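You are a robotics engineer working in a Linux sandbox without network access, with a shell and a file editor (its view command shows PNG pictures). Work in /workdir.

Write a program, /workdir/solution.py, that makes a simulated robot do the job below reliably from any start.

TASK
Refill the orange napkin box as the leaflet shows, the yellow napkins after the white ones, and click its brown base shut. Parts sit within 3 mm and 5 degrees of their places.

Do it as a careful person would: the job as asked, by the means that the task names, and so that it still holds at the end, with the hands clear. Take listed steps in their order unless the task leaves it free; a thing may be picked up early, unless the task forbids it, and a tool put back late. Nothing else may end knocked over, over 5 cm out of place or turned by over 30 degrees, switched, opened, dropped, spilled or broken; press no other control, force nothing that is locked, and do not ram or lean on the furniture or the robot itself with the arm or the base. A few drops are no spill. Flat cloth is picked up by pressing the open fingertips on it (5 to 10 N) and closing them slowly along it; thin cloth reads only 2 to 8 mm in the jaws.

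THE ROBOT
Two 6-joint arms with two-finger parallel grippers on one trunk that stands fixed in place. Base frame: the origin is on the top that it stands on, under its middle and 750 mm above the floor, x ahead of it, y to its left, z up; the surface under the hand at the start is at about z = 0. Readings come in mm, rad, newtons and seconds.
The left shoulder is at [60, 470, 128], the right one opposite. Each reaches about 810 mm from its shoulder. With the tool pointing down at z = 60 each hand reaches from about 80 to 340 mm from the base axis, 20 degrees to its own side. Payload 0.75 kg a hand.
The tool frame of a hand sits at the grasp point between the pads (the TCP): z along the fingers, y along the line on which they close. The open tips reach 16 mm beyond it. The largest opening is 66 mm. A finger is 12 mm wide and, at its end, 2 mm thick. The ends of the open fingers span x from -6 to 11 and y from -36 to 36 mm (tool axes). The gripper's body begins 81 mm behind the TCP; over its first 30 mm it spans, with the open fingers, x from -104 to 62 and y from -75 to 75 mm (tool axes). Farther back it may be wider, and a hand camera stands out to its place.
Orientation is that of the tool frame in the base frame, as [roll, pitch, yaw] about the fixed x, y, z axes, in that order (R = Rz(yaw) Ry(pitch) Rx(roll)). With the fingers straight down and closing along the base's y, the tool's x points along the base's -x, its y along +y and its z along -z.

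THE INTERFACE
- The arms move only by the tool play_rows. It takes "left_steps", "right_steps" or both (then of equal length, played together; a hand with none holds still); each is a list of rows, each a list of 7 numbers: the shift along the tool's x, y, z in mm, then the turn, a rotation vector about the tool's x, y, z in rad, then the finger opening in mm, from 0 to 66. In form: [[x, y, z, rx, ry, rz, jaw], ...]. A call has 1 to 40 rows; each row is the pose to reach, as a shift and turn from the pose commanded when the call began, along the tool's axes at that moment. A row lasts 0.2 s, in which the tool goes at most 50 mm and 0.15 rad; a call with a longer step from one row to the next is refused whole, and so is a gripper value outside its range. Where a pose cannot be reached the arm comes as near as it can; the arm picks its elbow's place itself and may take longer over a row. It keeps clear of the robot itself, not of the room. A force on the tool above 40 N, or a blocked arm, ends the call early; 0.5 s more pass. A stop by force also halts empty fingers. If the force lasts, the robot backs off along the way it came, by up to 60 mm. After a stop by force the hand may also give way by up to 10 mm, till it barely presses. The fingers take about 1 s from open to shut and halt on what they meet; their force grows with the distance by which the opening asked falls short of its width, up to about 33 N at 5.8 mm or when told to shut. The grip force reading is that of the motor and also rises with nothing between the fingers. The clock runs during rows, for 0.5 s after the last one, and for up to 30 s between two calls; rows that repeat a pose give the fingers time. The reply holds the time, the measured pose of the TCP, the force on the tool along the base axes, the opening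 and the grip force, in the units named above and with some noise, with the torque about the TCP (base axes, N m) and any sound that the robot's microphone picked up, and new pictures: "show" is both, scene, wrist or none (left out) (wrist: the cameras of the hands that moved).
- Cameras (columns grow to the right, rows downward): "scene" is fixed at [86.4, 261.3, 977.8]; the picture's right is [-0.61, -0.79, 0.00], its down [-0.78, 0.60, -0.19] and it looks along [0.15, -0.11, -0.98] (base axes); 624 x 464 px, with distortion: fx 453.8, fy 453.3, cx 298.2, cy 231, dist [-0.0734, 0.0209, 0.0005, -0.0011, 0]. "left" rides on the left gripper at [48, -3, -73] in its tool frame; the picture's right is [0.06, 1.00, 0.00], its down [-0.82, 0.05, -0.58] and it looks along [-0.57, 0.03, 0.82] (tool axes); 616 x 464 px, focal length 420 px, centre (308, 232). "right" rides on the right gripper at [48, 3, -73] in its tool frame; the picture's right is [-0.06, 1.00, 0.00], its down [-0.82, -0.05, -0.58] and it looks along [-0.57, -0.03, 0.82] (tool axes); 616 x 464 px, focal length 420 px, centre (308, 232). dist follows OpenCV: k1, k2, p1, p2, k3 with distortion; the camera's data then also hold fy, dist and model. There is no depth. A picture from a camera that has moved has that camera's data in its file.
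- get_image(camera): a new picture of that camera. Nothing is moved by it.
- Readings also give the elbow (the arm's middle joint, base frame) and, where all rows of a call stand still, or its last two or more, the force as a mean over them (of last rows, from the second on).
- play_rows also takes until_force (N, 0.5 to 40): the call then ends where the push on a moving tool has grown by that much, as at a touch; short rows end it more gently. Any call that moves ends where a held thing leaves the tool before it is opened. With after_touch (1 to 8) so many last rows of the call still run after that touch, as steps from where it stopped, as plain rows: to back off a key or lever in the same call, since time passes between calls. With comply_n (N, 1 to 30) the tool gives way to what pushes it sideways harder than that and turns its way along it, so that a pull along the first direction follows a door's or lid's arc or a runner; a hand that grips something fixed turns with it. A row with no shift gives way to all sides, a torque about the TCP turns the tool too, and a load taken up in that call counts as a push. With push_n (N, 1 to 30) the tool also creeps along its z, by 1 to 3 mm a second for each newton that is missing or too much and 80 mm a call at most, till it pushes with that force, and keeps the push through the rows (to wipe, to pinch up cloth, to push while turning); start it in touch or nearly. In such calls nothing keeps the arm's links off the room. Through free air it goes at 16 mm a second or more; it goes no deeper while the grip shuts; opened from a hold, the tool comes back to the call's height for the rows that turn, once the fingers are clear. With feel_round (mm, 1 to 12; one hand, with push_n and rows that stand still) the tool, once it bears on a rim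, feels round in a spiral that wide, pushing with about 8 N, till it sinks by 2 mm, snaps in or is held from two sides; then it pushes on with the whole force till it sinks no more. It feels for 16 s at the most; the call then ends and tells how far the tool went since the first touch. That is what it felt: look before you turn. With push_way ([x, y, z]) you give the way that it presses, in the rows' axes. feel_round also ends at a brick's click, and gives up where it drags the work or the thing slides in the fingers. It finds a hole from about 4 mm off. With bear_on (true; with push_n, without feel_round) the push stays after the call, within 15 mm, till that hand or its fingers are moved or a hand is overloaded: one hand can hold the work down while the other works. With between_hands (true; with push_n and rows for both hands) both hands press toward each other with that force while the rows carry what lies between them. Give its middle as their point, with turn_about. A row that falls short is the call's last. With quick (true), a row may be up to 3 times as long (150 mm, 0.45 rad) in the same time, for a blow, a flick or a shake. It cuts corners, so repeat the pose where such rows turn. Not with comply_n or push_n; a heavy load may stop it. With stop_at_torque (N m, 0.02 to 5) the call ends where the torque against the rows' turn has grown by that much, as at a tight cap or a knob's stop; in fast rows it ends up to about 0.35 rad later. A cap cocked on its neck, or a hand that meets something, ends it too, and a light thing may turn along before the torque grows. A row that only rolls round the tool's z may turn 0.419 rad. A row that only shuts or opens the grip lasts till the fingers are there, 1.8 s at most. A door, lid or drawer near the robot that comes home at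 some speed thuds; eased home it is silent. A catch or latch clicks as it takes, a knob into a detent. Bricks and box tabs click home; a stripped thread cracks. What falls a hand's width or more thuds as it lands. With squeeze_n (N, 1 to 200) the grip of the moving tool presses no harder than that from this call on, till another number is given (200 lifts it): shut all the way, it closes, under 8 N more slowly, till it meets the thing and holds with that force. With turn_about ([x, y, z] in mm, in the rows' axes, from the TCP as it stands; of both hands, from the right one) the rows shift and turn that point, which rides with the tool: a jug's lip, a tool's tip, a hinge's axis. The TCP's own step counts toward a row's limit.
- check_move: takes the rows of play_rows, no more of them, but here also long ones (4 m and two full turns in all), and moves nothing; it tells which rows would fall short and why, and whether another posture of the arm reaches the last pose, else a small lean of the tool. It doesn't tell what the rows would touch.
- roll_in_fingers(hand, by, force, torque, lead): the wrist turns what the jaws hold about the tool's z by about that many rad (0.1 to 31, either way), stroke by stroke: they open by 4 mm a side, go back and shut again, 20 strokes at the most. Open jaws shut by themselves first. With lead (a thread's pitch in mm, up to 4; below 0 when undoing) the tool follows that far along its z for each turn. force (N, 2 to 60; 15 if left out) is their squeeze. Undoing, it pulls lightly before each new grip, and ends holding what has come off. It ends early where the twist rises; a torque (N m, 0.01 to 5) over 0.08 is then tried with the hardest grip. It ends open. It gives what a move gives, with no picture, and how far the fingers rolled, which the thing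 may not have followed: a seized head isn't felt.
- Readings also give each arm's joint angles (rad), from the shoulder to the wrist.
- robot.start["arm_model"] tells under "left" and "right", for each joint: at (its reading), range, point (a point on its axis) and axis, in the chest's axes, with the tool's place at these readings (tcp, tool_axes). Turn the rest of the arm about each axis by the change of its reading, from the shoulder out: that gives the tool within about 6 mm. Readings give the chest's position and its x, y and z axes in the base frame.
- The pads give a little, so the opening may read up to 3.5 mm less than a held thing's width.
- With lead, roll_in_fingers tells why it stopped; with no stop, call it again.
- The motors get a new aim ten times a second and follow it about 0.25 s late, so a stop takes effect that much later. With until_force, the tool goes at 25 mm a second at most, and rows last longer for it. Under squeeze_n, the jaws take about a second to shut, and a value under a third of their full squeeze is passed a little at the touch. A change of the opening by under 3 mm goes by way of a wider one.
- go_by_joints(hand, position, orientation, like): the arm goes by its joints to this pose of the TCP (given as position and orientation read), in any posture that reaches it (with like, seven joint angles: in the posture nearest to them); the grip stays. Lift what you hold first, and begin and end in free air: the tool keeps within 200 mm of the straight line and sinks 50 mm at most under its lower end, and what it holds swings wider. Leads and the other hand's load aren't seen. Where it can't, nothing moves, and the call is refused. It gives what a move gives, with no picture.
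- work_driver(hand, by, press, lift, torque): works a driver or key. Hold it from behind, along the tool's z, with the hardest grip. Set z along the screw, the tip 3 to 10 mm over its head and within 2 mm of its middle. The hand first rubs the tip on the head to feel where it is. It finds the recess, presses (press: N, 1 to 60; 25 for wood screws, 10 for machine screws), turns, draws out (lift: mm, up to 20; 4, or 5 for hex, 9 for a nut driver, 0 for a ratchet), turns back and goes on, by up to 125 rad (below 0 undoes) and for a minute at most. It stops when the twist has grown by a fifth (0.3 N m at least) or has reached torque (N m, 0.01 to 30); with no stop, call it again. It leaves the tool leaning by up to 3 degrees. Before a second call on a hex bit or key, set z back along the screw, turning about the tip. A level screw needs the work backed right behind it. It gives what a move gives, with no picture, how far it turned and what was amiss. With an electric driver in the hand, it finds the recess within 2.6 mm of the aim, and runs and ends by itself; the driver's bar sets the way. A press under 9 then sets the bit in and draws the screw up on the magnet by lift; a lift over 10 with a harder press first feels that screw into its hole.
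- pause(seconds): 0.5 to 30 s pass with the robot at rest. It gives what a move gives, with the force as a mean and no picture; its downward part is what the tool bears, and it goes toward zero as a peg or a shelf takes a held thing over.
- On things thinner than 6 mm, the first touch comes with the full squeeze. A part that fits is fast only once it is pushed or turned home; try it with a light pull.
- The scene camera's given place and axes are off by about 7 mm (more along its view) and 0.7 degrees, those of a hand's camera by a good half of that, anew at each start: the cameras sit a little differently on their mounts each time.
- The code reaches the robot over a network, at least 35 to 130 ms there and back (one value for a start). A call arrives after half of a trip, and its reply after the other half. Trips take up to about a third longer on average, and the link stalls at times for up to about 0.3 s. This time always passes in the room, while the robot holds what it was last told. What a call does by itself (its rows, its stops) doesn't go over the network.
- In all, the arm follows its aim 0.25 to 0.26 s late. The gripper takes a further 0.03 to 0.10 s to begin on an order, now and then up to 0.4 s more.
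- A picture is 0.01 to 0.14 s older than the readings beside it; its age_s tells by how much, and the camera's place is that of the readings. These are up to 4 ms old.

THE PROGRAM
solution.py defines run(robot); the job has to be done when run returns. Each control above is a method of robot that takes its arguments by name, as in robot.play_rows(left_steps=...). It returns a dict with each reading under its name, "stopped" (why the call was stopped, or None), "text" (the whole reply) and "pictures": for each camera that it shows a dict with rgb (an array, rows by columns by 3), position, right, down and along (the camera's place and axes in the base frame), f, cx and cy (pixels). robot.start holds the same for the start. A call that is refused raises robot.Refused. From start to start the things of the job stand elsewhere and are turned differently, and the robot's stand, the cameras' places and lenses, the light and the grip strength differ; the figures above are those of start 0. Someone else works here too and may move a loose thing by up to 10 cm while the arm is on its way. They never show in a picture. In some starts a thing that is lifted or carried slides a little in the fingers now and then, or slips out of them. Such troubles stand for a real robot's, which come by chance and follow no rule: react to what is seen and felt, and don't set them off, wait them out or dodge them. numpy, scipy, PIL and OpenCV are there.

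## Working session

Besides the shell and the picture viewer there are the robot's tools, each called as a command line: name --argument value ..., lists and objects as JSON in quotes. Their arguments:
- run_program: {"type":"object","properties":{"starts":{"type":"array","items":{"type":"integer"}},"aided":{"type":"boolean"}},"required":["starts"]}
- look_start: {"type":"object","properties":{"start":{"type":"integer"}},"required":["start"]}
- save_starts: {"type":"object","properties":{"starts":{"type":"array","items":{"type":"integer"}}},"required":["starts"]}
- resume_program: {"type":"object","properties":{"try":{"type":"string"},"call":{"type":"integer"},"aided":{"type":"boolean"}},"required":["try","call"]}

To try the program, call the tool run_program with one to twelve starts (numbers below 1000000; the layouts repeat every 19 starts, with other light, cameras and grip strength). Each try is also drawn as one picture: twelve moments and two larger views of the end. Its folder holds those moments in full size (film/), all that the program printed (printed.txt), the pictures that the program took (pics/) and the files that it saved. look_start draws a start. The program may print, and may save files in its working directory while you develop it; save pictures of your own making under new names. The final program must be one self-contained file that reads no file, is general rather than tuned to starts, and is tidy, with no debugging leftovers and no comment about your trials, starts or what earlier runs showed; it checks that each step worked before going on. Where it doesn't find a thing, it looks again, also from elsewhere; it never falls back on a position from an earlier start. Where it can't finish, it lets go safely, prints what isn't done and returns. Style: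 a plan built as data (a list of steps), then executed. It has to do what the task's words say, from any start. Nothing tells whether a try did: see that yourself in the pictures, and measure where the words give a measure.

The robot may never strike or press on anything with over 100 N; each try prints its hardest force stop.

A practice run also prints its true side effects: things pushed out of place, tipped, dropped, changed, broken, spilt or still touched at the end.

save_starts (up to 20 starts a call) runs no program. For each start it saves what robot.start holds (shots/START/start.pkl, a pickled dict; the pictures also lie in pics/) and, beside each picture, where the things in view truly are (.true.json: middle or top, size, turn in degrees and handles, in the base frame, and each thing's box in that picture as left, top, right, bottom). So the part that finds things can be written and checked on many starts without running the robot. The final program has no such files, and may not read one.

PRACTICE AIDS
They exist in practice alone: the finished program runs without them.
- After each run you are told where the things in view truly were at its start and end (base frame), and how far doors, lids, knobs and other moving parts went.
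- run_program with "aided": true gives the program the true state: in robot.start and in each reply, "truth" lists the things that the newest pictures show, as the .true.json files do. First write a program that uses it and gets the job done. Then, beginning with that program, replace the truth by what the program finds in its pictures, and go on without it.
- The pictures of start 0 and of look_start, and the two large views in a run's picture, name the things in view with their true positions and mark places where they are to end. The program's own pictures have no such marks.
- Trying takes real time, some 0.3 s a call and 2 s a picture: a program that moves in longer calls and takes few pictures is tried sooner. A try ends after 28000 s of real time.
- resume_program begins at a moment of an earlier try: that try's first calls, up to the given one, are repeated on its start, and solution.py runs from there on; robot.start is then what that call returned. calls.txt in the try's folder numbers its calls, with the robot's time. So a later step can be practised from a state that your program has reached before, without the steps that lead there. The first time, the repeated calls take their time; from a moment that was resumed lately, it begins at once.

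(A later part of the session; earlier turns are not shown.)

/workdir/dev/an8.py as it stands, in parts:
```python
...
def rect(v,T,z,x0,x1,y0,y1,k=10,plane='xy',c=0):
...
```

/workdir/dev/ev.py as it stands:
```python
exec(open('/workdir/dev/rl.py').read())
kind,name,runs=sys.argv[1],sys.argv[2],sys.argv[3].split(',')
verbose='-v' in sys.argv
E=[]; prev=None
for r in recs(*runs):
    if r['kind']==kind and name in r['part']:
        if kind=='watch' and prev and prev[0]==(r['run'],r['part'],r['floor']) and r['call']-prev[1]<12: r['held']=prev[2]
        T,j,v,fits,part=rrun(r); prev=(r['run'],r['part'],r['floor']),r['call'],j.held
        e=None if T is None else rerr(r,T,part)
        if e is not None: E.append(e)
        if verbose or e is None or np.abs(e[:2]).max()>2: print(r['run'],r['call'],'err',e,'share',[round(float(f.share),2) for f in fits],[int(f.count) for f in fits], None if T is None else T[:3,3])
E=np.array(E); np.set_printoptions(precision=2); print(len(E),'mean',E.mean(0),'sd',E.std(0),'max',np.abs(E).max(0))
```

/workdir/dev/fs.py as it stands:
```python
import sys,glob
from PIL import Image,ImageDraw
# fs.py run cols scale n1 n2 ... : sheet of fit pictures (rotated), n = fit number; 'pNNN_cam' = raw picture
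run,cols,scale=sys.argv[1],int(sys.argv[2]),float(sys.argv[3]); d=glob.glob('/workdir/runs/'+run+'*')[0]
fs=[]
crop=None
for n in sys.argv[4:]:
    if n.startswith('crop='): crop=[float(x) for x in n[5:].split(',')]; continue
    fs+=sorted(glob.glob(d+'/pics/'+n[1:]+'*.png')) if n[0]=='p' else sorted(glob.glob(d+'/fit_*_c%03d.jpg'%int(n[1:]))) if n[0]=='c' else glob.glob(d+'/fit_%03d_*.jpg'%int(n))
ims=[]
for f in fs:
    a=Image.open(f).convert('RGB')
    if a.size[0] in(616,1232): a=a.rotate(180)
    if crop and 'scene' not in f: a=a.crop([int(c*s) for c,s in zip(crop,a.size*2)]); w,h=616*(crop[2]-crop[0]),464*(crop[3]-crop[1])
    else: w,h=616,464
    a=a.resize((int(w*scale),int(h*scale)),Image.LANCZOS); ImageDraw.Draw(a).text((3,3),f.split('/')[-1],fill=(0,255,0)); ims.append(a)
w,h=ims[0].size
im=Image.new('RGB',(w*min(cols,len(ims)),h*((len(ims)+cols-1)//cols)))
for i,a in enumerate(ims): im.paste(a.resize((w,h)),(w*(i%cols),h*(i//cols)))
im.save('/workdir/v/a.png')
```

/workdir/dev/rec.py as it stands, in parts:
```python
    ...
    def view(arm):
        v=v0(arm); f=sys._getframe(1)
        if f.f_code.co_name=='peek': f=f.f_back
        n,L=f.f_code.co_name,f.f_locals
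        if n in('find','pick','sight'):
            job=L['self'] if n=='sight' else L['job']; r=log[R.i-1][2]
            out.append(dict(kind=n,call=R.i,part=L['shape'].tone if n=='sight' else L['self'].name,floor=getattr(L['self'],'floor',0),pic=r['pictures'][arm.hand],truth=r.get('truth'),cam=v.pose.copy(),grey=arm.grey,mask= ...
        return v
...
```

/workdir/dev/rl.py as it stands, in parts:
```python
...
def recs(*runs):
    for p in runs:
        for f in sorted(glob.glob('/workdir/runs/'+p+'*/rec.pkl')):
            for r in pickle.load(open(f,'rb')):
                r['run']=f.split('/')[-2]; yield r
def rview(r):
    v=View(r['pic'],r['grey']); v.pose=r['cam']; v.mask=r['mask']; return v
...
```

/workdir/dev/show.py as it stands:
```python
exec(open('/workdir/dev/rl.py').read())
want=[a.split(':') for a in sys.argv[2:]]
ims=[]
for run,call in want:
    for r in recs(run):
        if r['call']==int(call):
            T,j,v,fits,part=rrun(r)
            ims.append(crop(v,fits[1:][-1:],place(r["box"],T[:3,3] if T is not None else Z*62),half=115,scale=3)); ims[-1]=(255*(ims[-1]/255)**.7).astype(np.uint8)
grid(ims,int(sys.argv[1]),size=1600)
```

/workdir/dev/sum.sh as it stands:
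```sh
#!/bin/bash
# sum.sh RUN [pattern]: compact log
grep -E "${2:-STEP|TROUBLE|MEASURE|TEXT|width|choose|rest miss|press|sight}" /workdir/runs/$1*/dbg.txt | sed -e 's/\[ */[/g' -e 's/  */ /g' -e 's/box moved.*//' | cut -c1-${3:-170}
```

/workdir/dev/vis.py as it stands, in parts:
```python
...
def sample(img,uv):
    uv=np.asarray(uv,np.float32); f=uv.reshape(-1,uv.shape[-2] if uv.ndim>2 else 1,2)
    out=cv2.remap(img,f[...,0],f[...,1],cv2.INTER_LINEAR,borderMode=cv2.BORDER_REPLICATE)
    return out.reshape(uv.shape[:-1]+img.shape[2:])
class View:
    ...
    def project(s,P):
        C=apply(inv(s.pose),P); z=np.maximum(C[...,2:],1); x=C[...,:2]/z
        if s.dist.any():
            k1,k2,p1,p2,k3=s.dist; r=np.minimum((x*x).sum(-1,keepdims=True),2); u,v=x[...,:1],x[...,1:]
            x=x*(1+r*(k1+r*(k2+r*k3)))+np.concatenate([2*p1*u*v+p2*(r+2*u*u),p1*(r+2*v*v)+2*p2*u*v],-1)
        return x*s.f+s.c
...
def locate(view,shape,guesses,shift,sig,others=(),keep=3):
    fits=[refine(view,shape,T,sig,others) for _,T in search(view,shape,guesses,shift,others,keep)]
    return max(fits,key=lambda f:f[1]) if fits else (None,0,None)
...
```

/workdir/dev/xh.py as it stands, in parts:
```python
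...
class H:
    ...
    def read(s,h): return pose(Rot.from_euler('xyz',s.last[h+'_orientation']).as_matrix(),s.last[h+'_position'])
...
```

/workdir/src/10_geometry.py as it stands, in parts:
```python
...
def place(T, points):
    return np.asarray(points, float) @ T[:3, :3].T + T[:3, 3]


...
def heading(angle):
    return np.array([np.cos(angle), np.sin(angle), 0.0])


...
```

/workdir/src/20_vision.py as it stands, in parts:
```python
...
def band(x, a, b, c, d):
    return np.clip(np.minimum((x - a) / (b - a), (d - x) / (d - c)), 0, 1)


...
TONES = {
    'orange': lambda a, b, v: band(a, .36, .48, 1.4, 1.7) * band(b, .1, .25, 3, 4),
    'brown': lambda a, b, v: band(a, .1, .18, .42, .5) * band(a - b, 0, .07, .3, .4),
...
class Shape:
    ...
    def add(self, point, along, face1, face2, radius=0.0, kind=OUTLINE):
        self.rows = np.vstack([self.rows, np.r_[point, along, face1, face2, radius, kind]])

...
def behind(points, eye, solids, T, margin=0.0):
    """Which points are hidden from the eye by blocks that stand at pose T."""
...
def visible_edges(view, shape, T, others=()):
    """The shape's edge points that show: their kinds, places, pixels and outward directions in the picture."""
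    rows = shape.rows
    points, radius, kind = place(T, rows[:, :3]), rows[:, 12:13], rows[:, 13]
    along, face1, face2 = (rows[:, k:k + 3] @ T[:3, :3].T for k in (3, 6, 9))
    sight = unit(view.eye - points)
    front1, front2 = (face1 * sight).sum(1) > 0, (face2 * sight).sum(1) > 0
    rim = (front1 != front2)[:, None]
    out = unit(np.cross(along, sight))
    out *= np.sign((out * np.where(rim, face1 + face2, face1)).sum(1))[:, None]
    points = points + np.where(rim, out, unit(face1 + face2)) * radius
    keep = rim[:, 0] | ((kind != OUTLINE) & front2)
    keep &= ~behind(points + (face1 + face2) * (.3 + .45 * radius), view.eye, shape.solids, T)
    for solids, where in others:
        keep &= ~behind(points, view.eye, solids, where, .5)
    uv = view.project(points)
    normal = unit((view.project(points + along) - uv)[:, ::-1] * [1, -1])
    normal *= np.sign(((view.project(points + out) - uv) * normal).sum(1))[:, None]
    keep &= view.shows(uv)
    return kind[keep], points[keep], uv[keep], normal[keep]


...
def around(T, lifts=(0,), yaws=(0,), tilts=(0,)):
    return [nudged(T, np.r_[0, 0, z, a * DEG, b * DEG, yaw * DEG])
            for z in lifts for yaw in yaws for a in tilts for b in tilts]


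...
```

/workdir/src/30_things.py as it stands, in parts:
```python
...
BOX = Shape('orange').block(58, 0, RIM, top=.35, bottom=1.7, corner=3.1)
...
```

run_program --starts '[3,6,8,9]' --aided true

```text
start 3: the program ran to its end; ended at 469 s after 234 calls; force stops 0; side effects: none; picture: runs/015_start3/film.png
truly, at the start (base frame, mm): orange napkin box middle [221.0, -128.0, 30.0], turned -151.0 degrees; white napkin wad middle [310.0, 405.0, 61.0], turned -90.0 degrees; white napkin wad middle [310.0, 357.0, 61.0], turned -90.0 degrees; yellow napkin wad middle [310.0, 309.0, 61.0], turned -90.0 degrees; lifter plate middle [305.0, 192.0, 15.0], turned -179.0 degrees; brown snap base middle [310.0, 73.0, 36.0], turned -90.0 degrees; refill board middle [310.0, 215.0, 19.0], turned -90.0 degrees; napkin box leaflet middle [534.0, 53.0, 133.0], turned -92.0 degrees; standing paper napkin middle [349.0, -290.0, 90.0], its own corners [[348.0, -258.0, 40.0], [353.0, -322.0, 40.0], [355.0, -332.0, 138.0], [342.0, -248.0, 138.0]], 8% lying open; full napkin box middle [350.0, -290.0, 35.0], turned -82.0 degrees; boxed napkin stack middle [350.0, -290.0, 22.0]; full napkin box base middle [350.0, -290.0, 7.0], turned -82.0 degrees; napkin box base middle [484.0, 462.0, 7.0], turned -103.0 degrees; salt shaker middle [570.0, -250.0, 44.0], turned -90.0 degrees
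truly, at the end (base frame, mm): orange napkin box middle [222.0, -128.0, 30.0], turned -152.0 degrees; white napkin wad middle [220.0, -130.0, 9.0], turned -62.0 degrees; white napkin wad middle [223.0, -125.0, 23.0], turned -61.0 degrees; yellow napkin wad middle [223.0, -124.0, 37.0], turned -62.0 degrees; lifter plate middle [305.0, 192.0, 15.0], turned -179.0 degrees; brown snap base middle [310.0, 73.0, 36.0], turned -90.0 degrees; standing paper napkin middle [349.0, -290.0, 90.0], its own corners [[348.0, -258.0, 40.0], [353.0, -322.0, 40.0], [355.0, -332.0, 138.0], [342.0, -248.0, 138.0]], 8% lying open; full napkin box middle [350.0, -290.0, 35.0], turned -82.0 degrees; full napkin box base middle [350.0, -290.0, 7.0], turned -82.0 degrees; refill board middle [310.0, 215.0, 19.0], turned -90.0 degrees; napkin box base middle [484.0, 462.0, 7.0], turned -103.0 degrees; open paper napkin middle [340.0, -530.0, 1.0], its own corners [[243.0, -418.0, 0.0], [228.0, -627.0, 0.0], [437.0, -642.0, 0.0], [452.0, -433.0, 0.0]], 100% lying open; napkin wrapper middle [288.0, 688.0, 19.0]; napkin stack middle [285.0, 696.0, 17.0]; salt shaker middle [570.0, -250.0, 44.0], turned -90.0 degrees; pepper shaker middle [580.0, -320.0, 44.0], turned -90.0 degrees
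lay the yellow wad in the box: the yellow wad does not lie flat in the middle of the box
lay the yellow wad in the box: the yellow wad does not lie flat in the middle of the box
lay the yellow wad in the box: the yellow wad does not lie flat in the middle of the box
Not done: lay the yellow wad in the box; lay the lifter plate on the wads; set the brown base on the box; click the base shut; move the hands clear

start 6: the program ran to its end; ended at 359 s after 206 calls; force stops 0; side effects: none; picture: runs/015_start6/film.png
truly, at the start (base frame, mm): orange napkin box middle [270.0, -95.0, 30.0], turned 35.0 degrees; white napkin wad middle [334.0, 432.0, 61.0], turned -97.0 degrees; white napkin wad middle [329.0, 384.0, 61.0], turned -97.0 degrees; yellow napkin wad middle [324.0, 336.0, 61.0], turned -97.0 degrees; lifter plate middle [344.0, 216.0, 15.0], turned 10.0 degrees; brown snap base middle [301.0, 102.0, 36.0], turned -96.0 degrees; standing paper napkin middle [349.0, -290.0, 90.0], its own corners [[348.0, -258.0, 40.0], [353.0, -322.0, 40.0], [355.0, -332.0, 138.0], [342.0, -248.0, 138.0]], 8% lying open; open paper napkin middle [340.0, -530.0, 1.0], its own corners [[243.0, -418.0, 0.0], [228.0, -627.0, 0.0], [437.0, -642.0, 0.0], [452.0, -433.0, 0.0]], 100% lying open; full napkin box middle [350.0, -290.0, 35.0], turned -82.0 degrees; sponge middle [560.0, -460.0, 16.0]; boxed napkin stack middle [350.0, -290.0, 22.0]; spray bottle middle [590.0, -610.0, 135.0], turned 110.0 degrees; spray bottle trigger middle [603.0, -644.0, 225.0], turned to -0.0 degrees (shut 0.0, open 20.0); full napkin box base middle [350.0, -290.0, 7.0], turned -82.0 degrees; pepper shaker middle [580.0, -320.0, 44.0], turned -90.0 degrees; salt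 shaker middle [570.0, -250.0, 44.0], turned -90.0 degrees
truly, at the end (base frame, mm): orange napkin box middle [273.0, -95.0, 30.0], turned 36.0 degrees; lifter plate middle [274.0, -97.0, 51.0], turned -54.0 degrees; brown snap base middle [273.0, -95.0, 58.0], turned -54.0 degrees; standing paper napkin middle [349.0, -290.0, 90.0], its own corners [[348.0, -258.0, 40.0], [353.0, -322.0, 40.0], [355.0, -332.0, 138.0], [342.0, -248.0, 138.0]], 8% lying open; full napkin box middle [350.0, -290.0, 35.0], turned -82.0 degrees; open paper napkin middle [340.0, -530.0, 1.0], its own corners [[243.0, -418.0, 0.0], [228.0, -627.0, 0.0], [437.0, -642.0, 0.0], [452.0, -433.0, 0.0]], 100% lying open; boxed napkin stack middle [350.0, -290.0, 22.0]; full napkin box base middle [350.0, -290.0, 7.0], turned -82.0 degrees; refill board middle [315.0, 243.0, 19.0], turned -96.0 degrees; napkin wrapper middle [288.0, 688.0, 19.0]; napkin stack middle [285.0, 696.0, 17.0]; napkin box base middle [501.0, 403.0, 7.0], turned -84.0 degrees; sponge middle [560.0, -460.0, 16.0]; pepper shaker middle [580.0, -320.0, 44.0], turned -90.0 degrees; spray bottle trigger middle [603.0, -644.0, 225.0], turned to -0.0 degrees (shut 0.0, open 20.0); spray bottle middle [590.0, -610.0, 135.0], turned 110.0 degrees
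truly, parts that move: spray bottle trigger turns from 0 (shut) to 20 (open) degrees: -0 at the start, -0 to -0 on the way, -0 at the end
The box is refilled and its base is shut.

start 8: the program ran to its end; ended at 368 s after 205 calls; force stops 0; side effects: none; picture: runs/015_start8/film.png
truly, at the start (base frame, mm): orange napkin box middle [227.0, -100.0, 30.0], turned 85.0 degrees; white napkin wad middle [241.0, 412.0, 61.0], turned -85.0 degrees; white napkin wad middle [246.0, 364.0, 61.0], turned -85.0 degrees; yellow napkin wad middle [250.0, 317.0, 61.0], turned -85.0 degrees; lifter plate middle [259.0, 196.0, 15.0], turned 74.0 degrees; brown snap base middle [270.0, 81.0, 36.0], turned -85.0 degrees; sponge middle [510.0, -460.0, 16.0]; spray bottle middle [540.0, -610.0, 135.0], turned 110.0 degrees; standing paper napkin middle [299.0, -290.0, 90.0], its own corners [[298.0, -258.0, 40.0], [303.0, -322.0, 40.0], [305.0, -332.0, 138.0], [292.0, -248.0, 138.0]], 8% lying open; spray bottle trigger middle [553.0, -644.0, 225.0], turned to -0.0 degrees (shut 0.0, open 20.0); open paper napkin middle [290.0, -530.0, 1.0], its own corners [[193.0, -418.0, 0.0], [178.0, -627.0, 0.0], [387.0, -642.0, 0.0], [402.0, -433.0, 0.0]], 100% lying open; full napkin box middle [300.0, -290.0, 35.0], turned -82.0 degrees; pepper shaker middle [530.0, -320.0, 44.0], turned -90.0 degrees; boxed napkin stack middle [300.0, -290.0, 22.0]; full napkin box base middle [300.0, -290.0, 7.0], turned -82.0 degrees; refill board middle [258.0, 223.0, 19.0], turned -85.0 degrees
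truly, at the end (base frame, mm): orange napkin box middle [235.0, -108.0, 30.0], turned 84.0 degrees; yellow napkin wad middle [235.0, -108.0, 37.0], turned -95.0 degrees; lifter plate middle [237.0, -110.0, 51.0], turned 84.0 degrees; brown snap base middle [270.0, 81.0, 36.0], turned -85.0 degrees; standing paper napkin middle [299.0, -290.0, 90.0], its own corners [[298.0, -258.0, 40.0], [303.0, -322.0, 40.0], [305.0, -332.0, 138.0], [292.0, -248.0, 138.0]], 8% lying open; full napkin box middle [300.0, -290.0, 35.0], turned -82.0 degrees; boxed napkin stack middle [300.0, -290.0, 22.0]; full napkin box base middle [300.0, -290.0, 7.0], turned -82.0 degrees; salt shaker middle [520.0, -250.0, 44.0], turned -90.0 degrees; pepper shaker middle [530.0, -320.0, 44.0], turned -90.0 degrees; napkin box leaflet middle [481.0, 82.0, 133.0], turned -97.0 degrees; sponge middle [510.0, -460.0, 16.0]; refill board middle [258.0, 223.0, 19.0], turned -85.0 degrees; open paper napkin middle [290.0, -530.0, 1.0], its own corners [[193.0, -418.0, 0.0], [178.0, -627.0, 0.0], [387.0, -642.0, 0.0], [402.0, -433.0, 0.0]], 100% lying open
truly, parts that move: spray bottle trigger turns from 0 (shut) to 20 (open) degrees: -0 at the start, -0 to -0 on the way, -0 at the end
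lay the lifter plate on the wads: the lifter plate does not go down into the box
lay the lifter plate on the wads: the left arm was stopped: stopped in row 7 (left hand): the held thing left the tool; the commanded pose is now the measured one
lay the lifter plate on the wads: the right arm was stopped: stopped (left hand): the held thing left the tool; the commanded pose is now the measured one
Not done: lay the lifter plate on the wads; set the brown base on the box; click the base shut; move the hands clear

start 9: the program ran to its end; ended at 488 s after 279 calls; force stops 0; side effects: none; picture: runs/015_start9/film.png
truly, at the start (base frame, mm): orange napkin box middle [211.0, -47.0, 30.0], turned 10.0 degrees; white napkin wad middle [338.0, 472.0, 61.0], turned -96.0 degrees; white napkin wad middle [331.0, 424.0, 61.0], turned -96.0 degrees; yellow napkin wad middle [323.0, 377.0, 61.0], turned -96.0 degrees; lifter plate middle [234.0, 272.0, 15.0], turned 178.0 degrees; brown snap base middle [285.0, 144.0, 36.0], turned -99.0 degrees; open paper napkin middle [340.0, -480.0, 1.0], its own corners [[243.0, -368.0, 0.0], [228.0, -577.0, 0.0], [437.0, -592.0, 0.0], [452.0, -383.0, 0.0]], 100% lying open; spray bottle middle [590.0, -560.0, 135.0], turned 110.0 degrees; spray bottle trigger middle [603.0, -594.0, 225.0], turned to -0.0 degrees (shut 0.0, open 20.0); sponge middle [560.0, -410.0, 16.0]; standing paper napkin middle [349.0, -240.0, 90.0], its own corners [[348.0, -208.0, 40.0], [353.0, -272.0, 40.0], [355.0, -282.0, 138.0], [342.0, -198.0, 138.0]], 8% lying open; napkin box base middle [496.0, 462.0, 7.0], turned -91.0 degrees; full napkin box middle [350.0, -240.0, 35.0], turned -82.0 degrees; boxed napkin stack middle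 [350.0, -240.0, 22.0]; refill board middle [308.0, 284.0, 19.0], turned -99.0 degrees; full napkin box base middle [350.0, -240.0, 7.0], turned -82.0 degrees
truly, at the end (base frame, mm): orange napkin box middle [211.0, -61.0, 30.0], turned 10.0 degrees; white napkin wad middle [212.0, -61.0, 23.0], turned -170.0 degrees; yellow napkin wad middle [213.0, -61.0, 37.0], turned -171.0 degrees; lifter plate middle [231.0, 273.0, 15.0], turned 173.0 degrees; brown snap base middle [285.0, 145.0, 36.0], turned -99.0 degrees; refill board middle [308.0, 285.0, 19.0], turned -99.0 degrees; standing paper napkin middle [349.0, -240.0, 90.0], its own corners [[348.0, -208.0, 40.0], [353.0, -272.0, 40.0], [355.0, -282.0, 138.0], [342.0, -198.0, 138.0]], 8% lying open; full napkin box middle [350.0, -240.0, 35.0], turned -82.0 degrees; boxed napkin stack middle [350.0, -240.0, 22.0]; full napkin box base middle [350.0, -240.0, 7.0], turned -82.0 degrees; napkin box base middle [496.0, 462.0, 7.0], turned -91.0 degrees; napkin box leaflet middle [543.0, 80.0, 133.0], turned -91.0 degrees; open paper napkin middle [340.0, -480.0, 1.0], its own corners [[243.0, -368.0, 0.0], [228.0, -577.0, 0.0], [437.0, -592.0, 0.0], [452.0, -383.0, 0.0]], 100% lying open; salt shaker middle [570.0, -200.0, 44.0], turned -90.0 degrees; pepper shaker middle [580.0, -270.0, 44.0], turned -90.0 degrees
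truly, parts that move: spray bottle trigger turns from 0 (shut) to 20 (open) degrees: -0 at the start, -0 to -0 on the way, -0 at the end
lay the lifter plate on the wads: the lifter plate does not go down into the box
lay the lifter plate on the wads: the lifter plate does not go down into the box
lay the lifter plate on the wads: the lifter plate does not go down into the box
Not done: lay the lifter plate on the wads; set the brown base on the box; click the base shut; move the hands clear
```

```bash
cd /workdir && for s in 3 6 8 9; do echo == $s; dev/sum.sh 015_start$s "STEP|TROUBLE|MEASURE|rest miss|dab" 105 | sed 's/STEP.*/--/' | head -34; done
```

```text
== 3
[0] --
[8] --
[31] rest miss [0.4 -1.1 2.8] [-0. -0.2 0.3]
[35] rest miss [1.4 -0.1 2.4] [0. -0.1 0.1]
[40] MEASURE 0.6 1.0 33.0 [-0.8 -0.4 0. ] [-0. 0.3 0.9] 
[40] --
[63] rest miss [0.5 -0.2 1.8] [0.2 -0.2 0.3]
[68] MEASURE 0.61 1.0 41.0 [-0.4 -0.1 0.1] [0. 0.1 1.1] 
[68] --
[92] rest miss [-0.4 0.3 0.2] [-0.1 0. 0.3]
[97] MEASURE 0.86 1.0 74.0 [0.5 -1. 4.2] [-0.3 0.1 0.2] 
[103] dab [0. 2. 0.] [-1. -2.4 -4. ] [-1.7, -1.3, 1.9]
[107] MEASURE 0.67 0.97 74.0 [2.4 0.8 7.2] [3.3 -0.8 -179.3] 
[110] dab [-2. -0. -0.] [-1.3 -2.9 -5. ] [0.2, 0.6, 6.3]
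[114] MEASURE 0.77 1.0 74.0 [0.5 0.4 4.4] [0.3 -0.2 -179.7] 
[117] dab [-2. -0. -0.] [-1.5 -3.4 -6. ] [2.4, 2.5, 7.2]
[121] MEASURE 0.76 1.0 74.0 [0.6 0.9 4.4] [0.3 -0.6 -179.7] 
[124] dab [-2. -0. -0.] [-1.7 -3.9 -7. ] [1.7, 2.4, 8.3]
[128] MEASURE 0.74 0.99 73.49 [0.6 1.3 4.3] [-0.1 -0.2 -89.7] 
[132] dab [-0. -2. -0.] [-1.8 -4.3 -8. ] [0.4, 1.1, 9.8]
[136] MEASURE 0.71 0.96 73.19 [3. 0.6 7.3] [3.3 -0.4 -179.5] 
[136] TROUBLE the yellow wad does not lie flat in the middle of the box
[144] --
[148] MEASURE 0.67 1.0 104.0 [-2.3 0.8 4.5] [-2.1 -0.8 90.5] 
[149] MEASURE 0.67 1.0 104.0 [-2.3 0.8 4.5] [-2.2 -0.8 90.5] 
[152] dab [2. 0. 0.] [-0.8 -2. -4. ] [2.7, 3.0, 7.7]
[156] MEASURE 0.67 1.0 104.0 [-2.6 1.3 4. ] [-0.8 -1.9 0.5] 
[160] dab [2. 0. 0.] [-0.9 -2.5 -5. ] [1.2, 2.9, 9.0]
[164] MEASURE 0.68 0.99 103.0 [-1.9 1.3 4.2] [4.1 -1. -179.6] 
[167] dab [-0. -2. -0.] [-1.2 -2.8 -6. ] [1.6, 2.4, 9.9]
[171] MEASURE 0.67 0.98 102.0 [-1.6 0.4 4.8] [-2.6 -1.6 90.3] 
[174] dab [-2. -0. -0.] [-1.5 -3.4 -7. ] [2.3, 3.8, 9.4]
[178] MEASURE 0.62 1.0 104.0 [-1.9 0.6 4.8] [3.6 -1. -179.7] 
[181] dab [2. 0. 0.] [-1.4 -3.8 -8. ] [1.0, 1.7, 10.9]
== 6
[0] --
[8] --
[32] rest miss [-0.3 -1.2 0.4] [0. -0.1 0.1]
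[36] rest miss [0.2 -2.3 0.7] [-0.1 -0. -0.3]
[40] rest miss [-0.6 -0.4 -0.5] [-0. 0.1 0.1]
[45] MEASURE 0.99 0.98 56.58 [-1.3 0.5 -0.1] [-0. -0.1 0.3] 
[45] --
[69] rest miss [0. -1.2 -0. ] [0.1 -0.1 -0. ]
[73] rest miss [-0.8 0.4 -1.2] [0.2 0.2 0.1]
[78] MEASURE 0.98 1.0 66.0 [-2.4 0.9 -0. ] [-0. -0.1 -0. ] 
[84] dab [2.4 -0.9 0. ] [-0.7 -1.7 -3.5] [-0.7, -3.0, 6.9]
[88] MEASURE 1.0 1.0 64.0 [-1.3 0. -0.1] [-0. -0.1 -0. ] 
[88] --
[111] rest miss [-0.4 -0.9 0.4] [-0.1 -0. -0.2]
[116] MEASURE 0.98 0.99 70.11 [1.6 -1.4 -0.1] [0. -0.1 -0.2] 
[122] dab [-1.6 1.4 0. ] [-0.7 -1.6 -3.5] [1.3, 1.2, 8.7]
[126] MEASURE 0.99 0.98 70.59 [1.1 -0.8 -0.1] [-0. -0.1 -0. ] 
[126] --
[149] rest miss [0.8 -0.5 1.5] [0.3 -0. 0. ]
[153] MEASURE 0.99 0.94 119.0 [2. -0.6 -0.1] [0. 1.6 -0. ] 
[153] --
[190] MEASURE 1.0 0.9 161.68 [-0.6 -0. 1. ] [-0.1 0. -0.1] 
[190] --
[201] MEASURE 1.0 0.89 160.26 [-0.5 -0.1 -0.2] [0. -0. -0.1] 
[201] --
== 8
[0] --
[8] --
[31] rest miss [0. 1.1 0.2] [0.1 0.1 -0.4]
[35] rest miss [-0.4 2. 0.9] [0.3 0.1 0.2]
[39] rest miss [0.6 1.7 2.1] [0. -0.3 0.1]
[45] rest miss [0.3 1.9 -3.7] [0.2 -0. -1.3]
[50] MEASURE 1.0 0.94 56.41 [-2.3 1.9 -0. ] [-0.1 -0. 0. ] 
[56] dab [2.3 -1.9 0. ] [-1.2 -2.3 -3.5] [-0.5, -0.9, 7.4]
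[60] MEASURE 0.95 0.95 55.02 [-0.5 0.6 -0.1] [-0.1 -0.1 0.1] 
[60] --
[82] rest miss [-4.2 -0.2 0.7] [-0. 0.1 0.4]
[87] rest miss [0. 0.5 0.2] [-0.1 -0.1 0.1]
[92] MEASURE 1.0 1.0 66.0 [-2. 0.8 -0.1] [0.1 -0.1 0.1] 
[98] dab [2. -0.8 0. ] [-1.1 -2.2 -3.5] [-0.2, -0.2, 11.2]
[102] MEASURE 1.0 0.98 64.43 [-0.4 0.5 -0.1] [0. -0.1 -0.1] 
[102] --
[124] rest miss [0.2 -0.6 -1. ] [-0.3 0. -0.3]
[129] MEASURE 1.0 0.99 71.18 [0.6 -0.2 -0.2] [-0. -0.1 0.6] 
[129] --
[154] rest miss [-5.7 -17.7 -12.6] [-3.1 -1.4 1.4]
[159] rest miss [9.3 16.4 17.5] [3.5 -3.7 -1.1]
[166] rest miss [-6.3 -19.2 -16.4] [-4.1 -0.9 1.6]
[170] rest miss [9. 17.2 17.8] [3.5 -3.6 -1. ]
[175] TROUBLE the lifter plate does not go down into the box
[185] --
[200] rest miss [-1.6 -4.2 1.4] [-1.1 1.2 0.5]
[201] TROUBLE the left arm was stopped: stopped in row 7 (left hand): the held thing left the tool; the c
[202] TROUBLE the right arm was stopped: stopped (left hand): the held thing left the tool; the commanded
== 9
[0] --
[8] --
[30] rest miss [0.8 -1. -1.3] [-0.1 0. -0.2]
[34] rest miss [-0.2 -0.5 -0.2] [0.1 0.2 -0.4]
[39] MEASURE 1.0 0.98 41.0 [-2.7 0.2 0. ] [-0. 0. -0.1] 
[45] dab [2.7 -0.2 0. ] [-0.7 -2.1 -3.5] [1.8, 3.1, 6.0]
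[49] MEASURE 1.0 1.0 40.0 [-0.1 0.8 -0. ] [0. 0. -0.] 
[49] --
[70] rest miss [-0.7 0.3 -1.8] [-0.2 -0. -0.1]
[75] MEASURE 1.0 0.99 45.37 [-2.8 1. -0. ] [0. 0. 0.] 
[81] dab [2.8 -1. 0. ] [-0.7 -2. -3.5] [-1.0, 2.1, 6.7]
[85] MEASURE 1.0 1.0 45.0 [-2.1 0.8 0. ] [0. 0. 0.] 
[88] dab [2.1 -0.8 0. ] [-0.8 -2.2 -4. ] [0.6, 0.5, 2.9]
[92] MEASURE 0.99 1.0 45.0 [-1. 0.4 0. ] [0. 0. 0.1] 
[92] --
[117] rest miss [-0.2 0.3 -0.5] [-0. -0. 0.1]
[122] MEASURE 0.98 1.0 50.0 [-1.6 1. 0. ] [0. -0. -1.] 
[122] --
[147] rest miss [-9.1 -9.4 -10.3] [-2.7 0.1 -0. ]
[151] rest miss [7.6 10.2 17.3] [3. -3.5 0. ]
[158] rest miss [-6.4 -5.1 -4.1] [0. -0.1 0.1]
[164] rest miss [7.5 7.7 17.4] [0.5 -0.1 -0.7]
[169] TROUBLE the lifter plate does not go down into the box
[178] --
[190] rest miss [-14.2 5.6 -12.9] [0.5 1.9 0.1]
[194] rest miss [11.4 -4.9 17.1] [-0.7 -1.1 -0.1]
[203] rest miss [-10.7 5.3 -9.9] [0.3 1.3 0.1]
[208] rest miss [10.7 -4.9 16.2] [-0.5 -0.1 -0. ]
[215] TROUBLE the lifter plate does not go down into the box
[224] --
[236] rest miss [-13.5 5.4 -10.5] [0.3 1.4 -0.1]
[241] rest miss [11.2 -4.6 16.7] [-0.6 -0.3 0.1]
[254] rest miss [-9.4 4.8 -6.4] [-0.2 1. 0.1]
[259] rest miss [10.5 -5.5 16. ] [-0.2 0.2 0.2]
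```

```bash
cd /workdir && python3 dev/rec.py 015 >/dev/null; python3 dev/fs.py 015_start3 2 1.5 crop=0.2,0.15,0.8,0.85 c40 c97 && cp v/a.png /tmp/a1.png && python3 dev/fs.py 015_start8 2 1.5 crop=0.2,0.15,0.8,0.85 c152 c154 && cp v/a.png /tmp/a2.png && python3 dev/fs.py 015_start9 2 1.5 crop=0.2,0.15,0.8,0.85 c147 c190 && python3 -c "
from PIL import Image
a=[Image.open(f) for f in ('/tmp/a1.png','/tmp/a2.png','v/a.png')]
im=Image.new('RGB',(max(i.size[0] for i in a),sum(i.size[1] for i in a))); y=0
for i in a: im.paste(i,(0,y)); y+=i.size[1]
im.point(lambda v:255*(v/255)**.75).save('v/a.png')"
```

```text
(no output)
```

View /workdir/v/a.png

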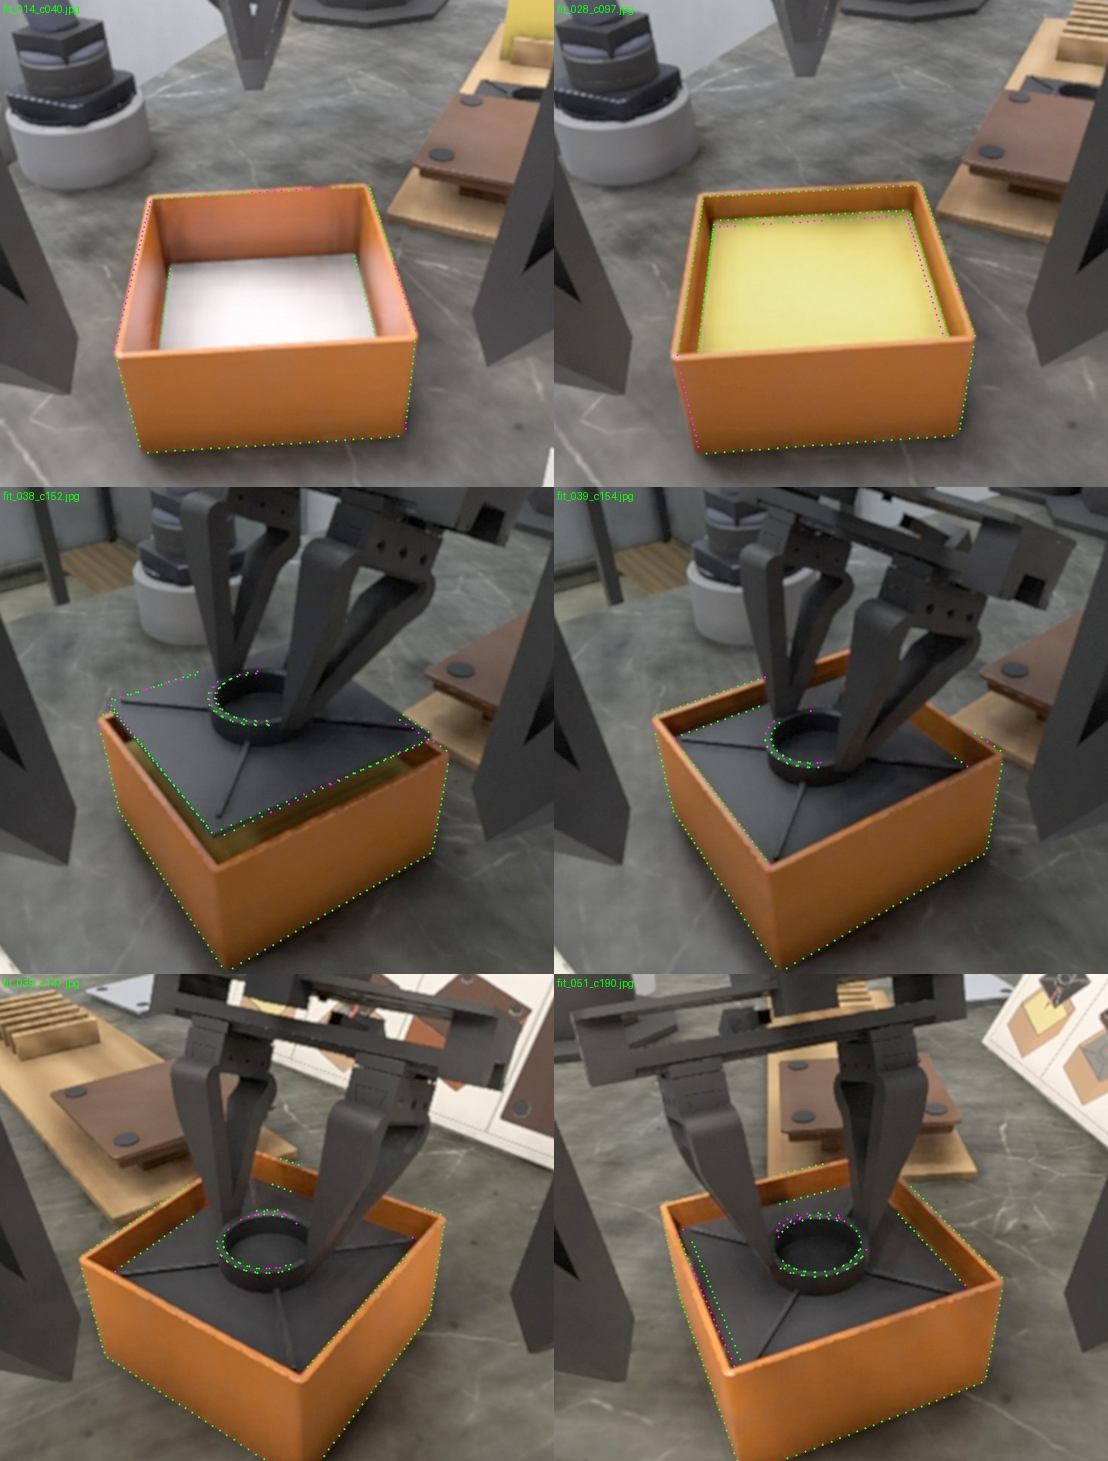

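```bash
cd /workdir && cat > /tmp/a.py <<'EOF'
exec(open('/workdir/dev/rl.py').read())
np.set_printoptions(precision=2)
seen=set()
for r in recs('013','014','015'):
    if r['kind']=='sight' and r['part']=='orange' and r['call']>9 and r['run'][4:] not in seen:
        seen.add(r['run'][4:])
        v=rview(r); T=r['source']
        fit=locate(v,BOX,around(T,(-15,0,15),(-8,0,8),(-4,4)),130,[40,40,25,.1,.1,.2])
        P=np.array([heading(k*np.pi/2)*56.8+heading((k+1)*np.pi/2)*u+Z*60 for k in range(4) for u in range(-40,41,8)])
        uv=v.project(place(fit.T,P))
        print(r['run'],round(fit.share,2),*[np.percentile(sample(m,uv),[10,50,90]) for m in (v.a,v.b)],np.percentile(sample(v.bright,uv),[10,90]).round())
        if r['run'].endswith('start3'):
            im=rect(v,fit.T,60,-70,70,-70,70,6); Image.fromarray(im).save('v/a.png')
EOF
python3 /tmp/a.py
```

```text
014_start10 1.0 [0.46 0.49 0.52] [0.42 0.49 0.58] [183. 226.]
014_start3 0.97 [0.33 0.41 0.46] [0.31 0.42 0.51] [207. 240.]
014_start4 0.95 [0.35 0.38 0.44] [0.34 0.44 0.52] [215. 252.]
014_start5 0.94 [0.48 0.53 0.57] [0.36 0.46 0.56] [143. 173.]
014_start6 1.0 [0.47 0.51 0.55] [0.39 0.44 0.56] [157. 181.]
014_start7 1.0 [0.46 0.51 0.55] [0.34 0.42 0.54] [166. 219.]
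014_start8 0.99 [0.46 0.5  0.53] [0.4  0.45 0.54] [171. 219.]
014_start9 0.99 [0.35 0.4  0.49] [0.34 0.42 0.53] [218. 254.]
```

View /workdir/v/a.png

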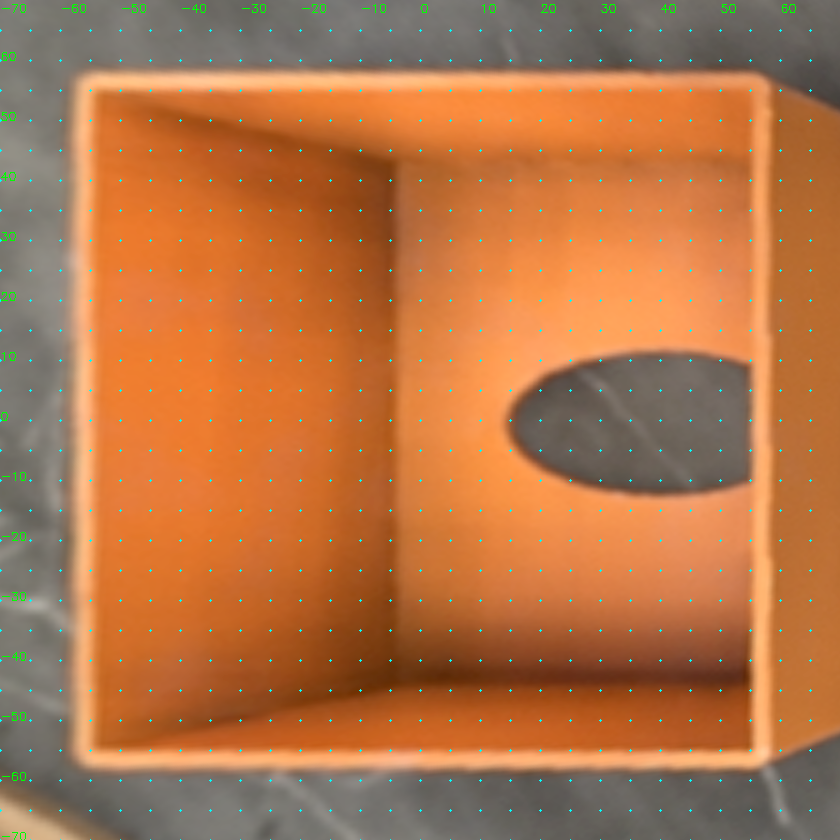

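```bash
cd /workdir && python3 - <<'EOF'
p='src/20_vision.py'; s=open(p).read()
s=s.replace("band(a, .36, .48, 1.4, 1.7) * band(b","band(a + np.maximum(v - 150, 0) / 700, .36, .48, 1.4, 1.7) * band(b")
s=s.replace("keep &= ~behind(points, view.eye, solids, where, .5)","keep &= ~behind(points, view.eye, solids, where, 1.2)")
open(p,'w').write(s)
p='dev/rl.py'; s=open(p).read()
s=s.replace("""        if r['call']==int(call)""","""        if r['call']==int(call)""")
open(p,'w').write(s)
EOF
python3 dev/ev.py measure wad 015 | cut -c1-150; python3 dev/ev.py watch lifter 015,014 -v | cut -c1-150 | head -40
```

```text
015_start3 148 err [ 2.3 -0.4  5.8  0.3] share [0.9, 0.42, 0.99] [128, 26, 77] [-0.3  1.  35.8]
015_start3 149 err [ 2.3 -0.4  5.8  0.3] share [0.89, 0.5, 0.99] [128, 38, 77] [-0.3  1.  35.8]
015_start3 156 err [5.7 1.1 9.3 0.1] share [0.89, 0.47, 1.0] [127, 36, 76] [ 3.6  3.4 39.3]
015_start3 171 err [2.2 0.1 6.2 0.2] share [0.89, 0.42, 1.0] [128, 31, 76] [ 1.3  0.5 36.2]
015_start3 178 err [ 2.1 -0.3  5.6  0.4] share [0.89, 0.5, 1.0] [127, 38, 76] [ 0.3  0.6 35.6]
015_start3 185 err [ 3.1 -0.5  5.8  0.5] share [0.9, 0.43, 1.0] [156, 32, 76] [ 1.3  0.4 35.8]
38 mean [ 0.97 -0.14  1.66  0.37] sd [1.12 0.44 2.3  0.65] max [5.71 1.1  9.33 2.41]
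015_start6 145 err [-2.7 -0.5 -2.1  0.2] share [0.96, 0.83, 0.79] [72, 112, 107] [ 2.4 -1.7 84.8]
015_start6 147 err [-2.   0.1 -1.8 -1. ] share [0.91, 0.83, 0.82] [104, 110, 107] [ 1.  -0.8 66. ]
015_start6 149 err [-1.4 -0.3 -0.9 -0.7] share [0.92, 0.83, 0.82] [101, 79, 78] [ 0.8 -0.6 46. ]
015_start8 150 err [-1.9 -1.8 -2.3 -0.8] share [0.95, 0.72, 0.75] [91, 71, 69] [ 2.1 -1.5 86.6]
015_start8 152 err [-1.4 -1.  -1.4 -0.9] share [0.99, 0.74, 0.72] [88, 65, 63] [ 0.6  0.2 67.4]
015_start8 154 err [-0.3 -1.6 -1.1 -0.9] share [0.96, 0.93, 0.88] [103, 28, 30] [ 1.7 -0.5 45.7]
015_start8 159 err [0.2 1.3 1.3 0.1] share [0.99, 0.89, 0.68] [102, 84, 48] [ 9.4 16.6 62.2]
015_start8 162 err [0.7 1.6 0.9 0.3] share [0.99, 0.88, 0.84] [86, 78, 74] [ 9.7 19.9 83.8]
015_start8 164 err [-0.3  0.7  0.5 -0.6] share [0.99, 0.71, 0.68] [87, 60, 58] [-0.2 -0.3 68.4]
015_start8 166 err [0.2 0.8 1.  0.2] share [0.98, 0.86, 0.83] [104, 27, 27] [ 2.2  0.9 44.9]
015_start8 170 err [1.2 2.4 1.9 0.1] share [0.97, 0.88, 0.59] [100, 79, 48] [ 9.1 17.7 62.8]
015_start8 173 err [0.7 1.9 0.8 0.7] share [0.99, 0.78, 0.77] [85, 68, 67] [10.5 18.3 81.7]
015_start8 175 err [0.7 1.9 1.1 1.1] share [0.99, 0.72, 0.62] [88, 61, 53] [ 1.   1.1 69.9]
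015_start8 194 err [-1.1 -0.1 -1.5 -0.6] share [0.95, 0.81, 0.73] [94, 74, 71] [-0.1 -1.  88.4]
015_start8 196 err [-1.2 -2.4 -3.   1.9] share [0.98, 0.77, 0.68] [86, 65, 59] [ 0.1 -1.2 61.8]
015_start8 198 err [-0.7  0.3 -1.1 -0.2] share [0.97, 0.81, 0.74] [86, 75, 65] [-0.7  0.4 64.7]
015_start8 200 err [-1.4  0.1 -1.3 -0.8] share [0.96, 0.86, 0.82] [103, 30, 27] [ 0.7 -0.7 48.5]
015_start9 143 err [ 2.8  1.1  0.6 -0.4] share [1.0, 0.78, 0.69] [97, 83, 73] [ 0.9  1.5 91.5]
015_start9 145 err [1.3 0.5 0.9 0.6] share [1.0, 0.86, 0.87] [90, 87, 87] [-1.  -1.1 65.8]
015_start9 147 err [1.7 0.7 0.3 0.2] share [1.0, 0.86, 0.8] [110, 34, 34] [ 0.8  0.8 45.2]
015_start9 151 err [2.  1.9 1.3 0.7] share [0.99, 0.8, 0.65] [108, 82, 64] [ 8.  10.4 62.2]
015_start9 154 err [2.4 1.2 0.7 0.2] share [1.0, 0.75, 0.8] [87, 81, 85] [11.6 11.1 78.6]
015_start9 156 err [ 1.2  1.6  0.8 -0.5] share [1.0, 0.87, 0.87] [90, 82, 85] [-1.3 -1.1 66.7]
015_start9 158 err [ 1.4  0.8  1.3 -0.5] share [0.99, 0.84, 0.79] [110, 18, 34] [-0.8  0.2 47.2]
015_start9 164 err [ 2.   1.2  1.6 -0.6] share [0.99, 0.76, 0.75] [106, 75, 73] [ 7.2  7.5 61.4]
015_start9 167 err [-0.   0.5  0.3  0.1] share [1.0, 0.8, 0.71] [88, 78, 68] [ 5.7  3.5 71.2]
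015_start9 169 err [ 0.5  0.7  0.5 -0.7] share [1.0, 0.85, 0.84] [88, 84, 83] [ 0.3 -0.3 64.4]
015_start9 186 err [-1.9 -0.  -1.4 -0.7] share [0.99, 0.81, 0.69] [95, 101, 85] [ 4.5  1.9 81.5]
015_start9 188 err [-1.6  0.6 -0.8  0.1] share [1.0, 0.81, 0.82] [91, 92, 93] [-0.4  1.4 69. ]
015_start9 190 err None share [1.0, 0.84, 0.54] [113, 44, 46] [-14.6   5.5  31.4]
015_start9 194 err [ 2.   0.7  0.7 -0.7] share [0.95, 0.72, 0.42] [109, 93, 33] [11.4 -4.9 61.6]
015_start9 197 err [ 1.1 -1.1  0.4  0.5] share [1.0, 0.72, 0.7] [88, 86, 84] [15.6 -6.5 81.3]
015_start9 199 err [-0.   0.1 -0.5 -0.5] share [1.0, 0.83, 0.84] [89, 91, 94] [-2.8  1.5 64.4]
015_start9 201 err [-0.3  0.8 -1.5  0.3] share [1.0, 0.83, 0.78] [90, 94, 88] [-0.2  0.8 68.4]
015_start9 203 err None share [0.99, 0.87, 0.52] [111, 46, 43] [-10.1   5.2  35. ]
015_start9 208 err [ 0.4 -0.   0.9  0.5] share [0.98, 0.75, 0.4] [113, 97, 35] [10.7 -4.9 60.7]
015_start9 211 err [ 0.2 -0.2  0.4  0.8] share [1.0, 0.73, 0.7] [88, 79, 78] [12.8 -3.6 78.2]
015_start9 213 err [-1.3  0.2 -0.6 -0.1] share [1.0, 0.77, 0.78] [89, 86, 87] [ 0.6 -0.3 64.3]
015_start9 215 err [-0.8  0.3 -0.5 -0.7] share [1.0, 0.75, 0.72] [90, 83, 79] [-1.  -0.8 68.3]
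015_start9 232 err [-1.4 -0.6 -1.3 -0.8] share [1.0, 0.82, 0.74] [95, 98, 90] [-0.1  1.2 85.6]
```

```bash
cd /workdir && sed -i 's/crop(v,fits\[1:\]\[-1:\]/crop(v,fits[:1]+fits[1:][-1:]/' dev/show.py && python3 dev/show.py 2 015_start3:148 015_start3:97 015_start9:190 015_start8:154
```

```text
(no output)
```

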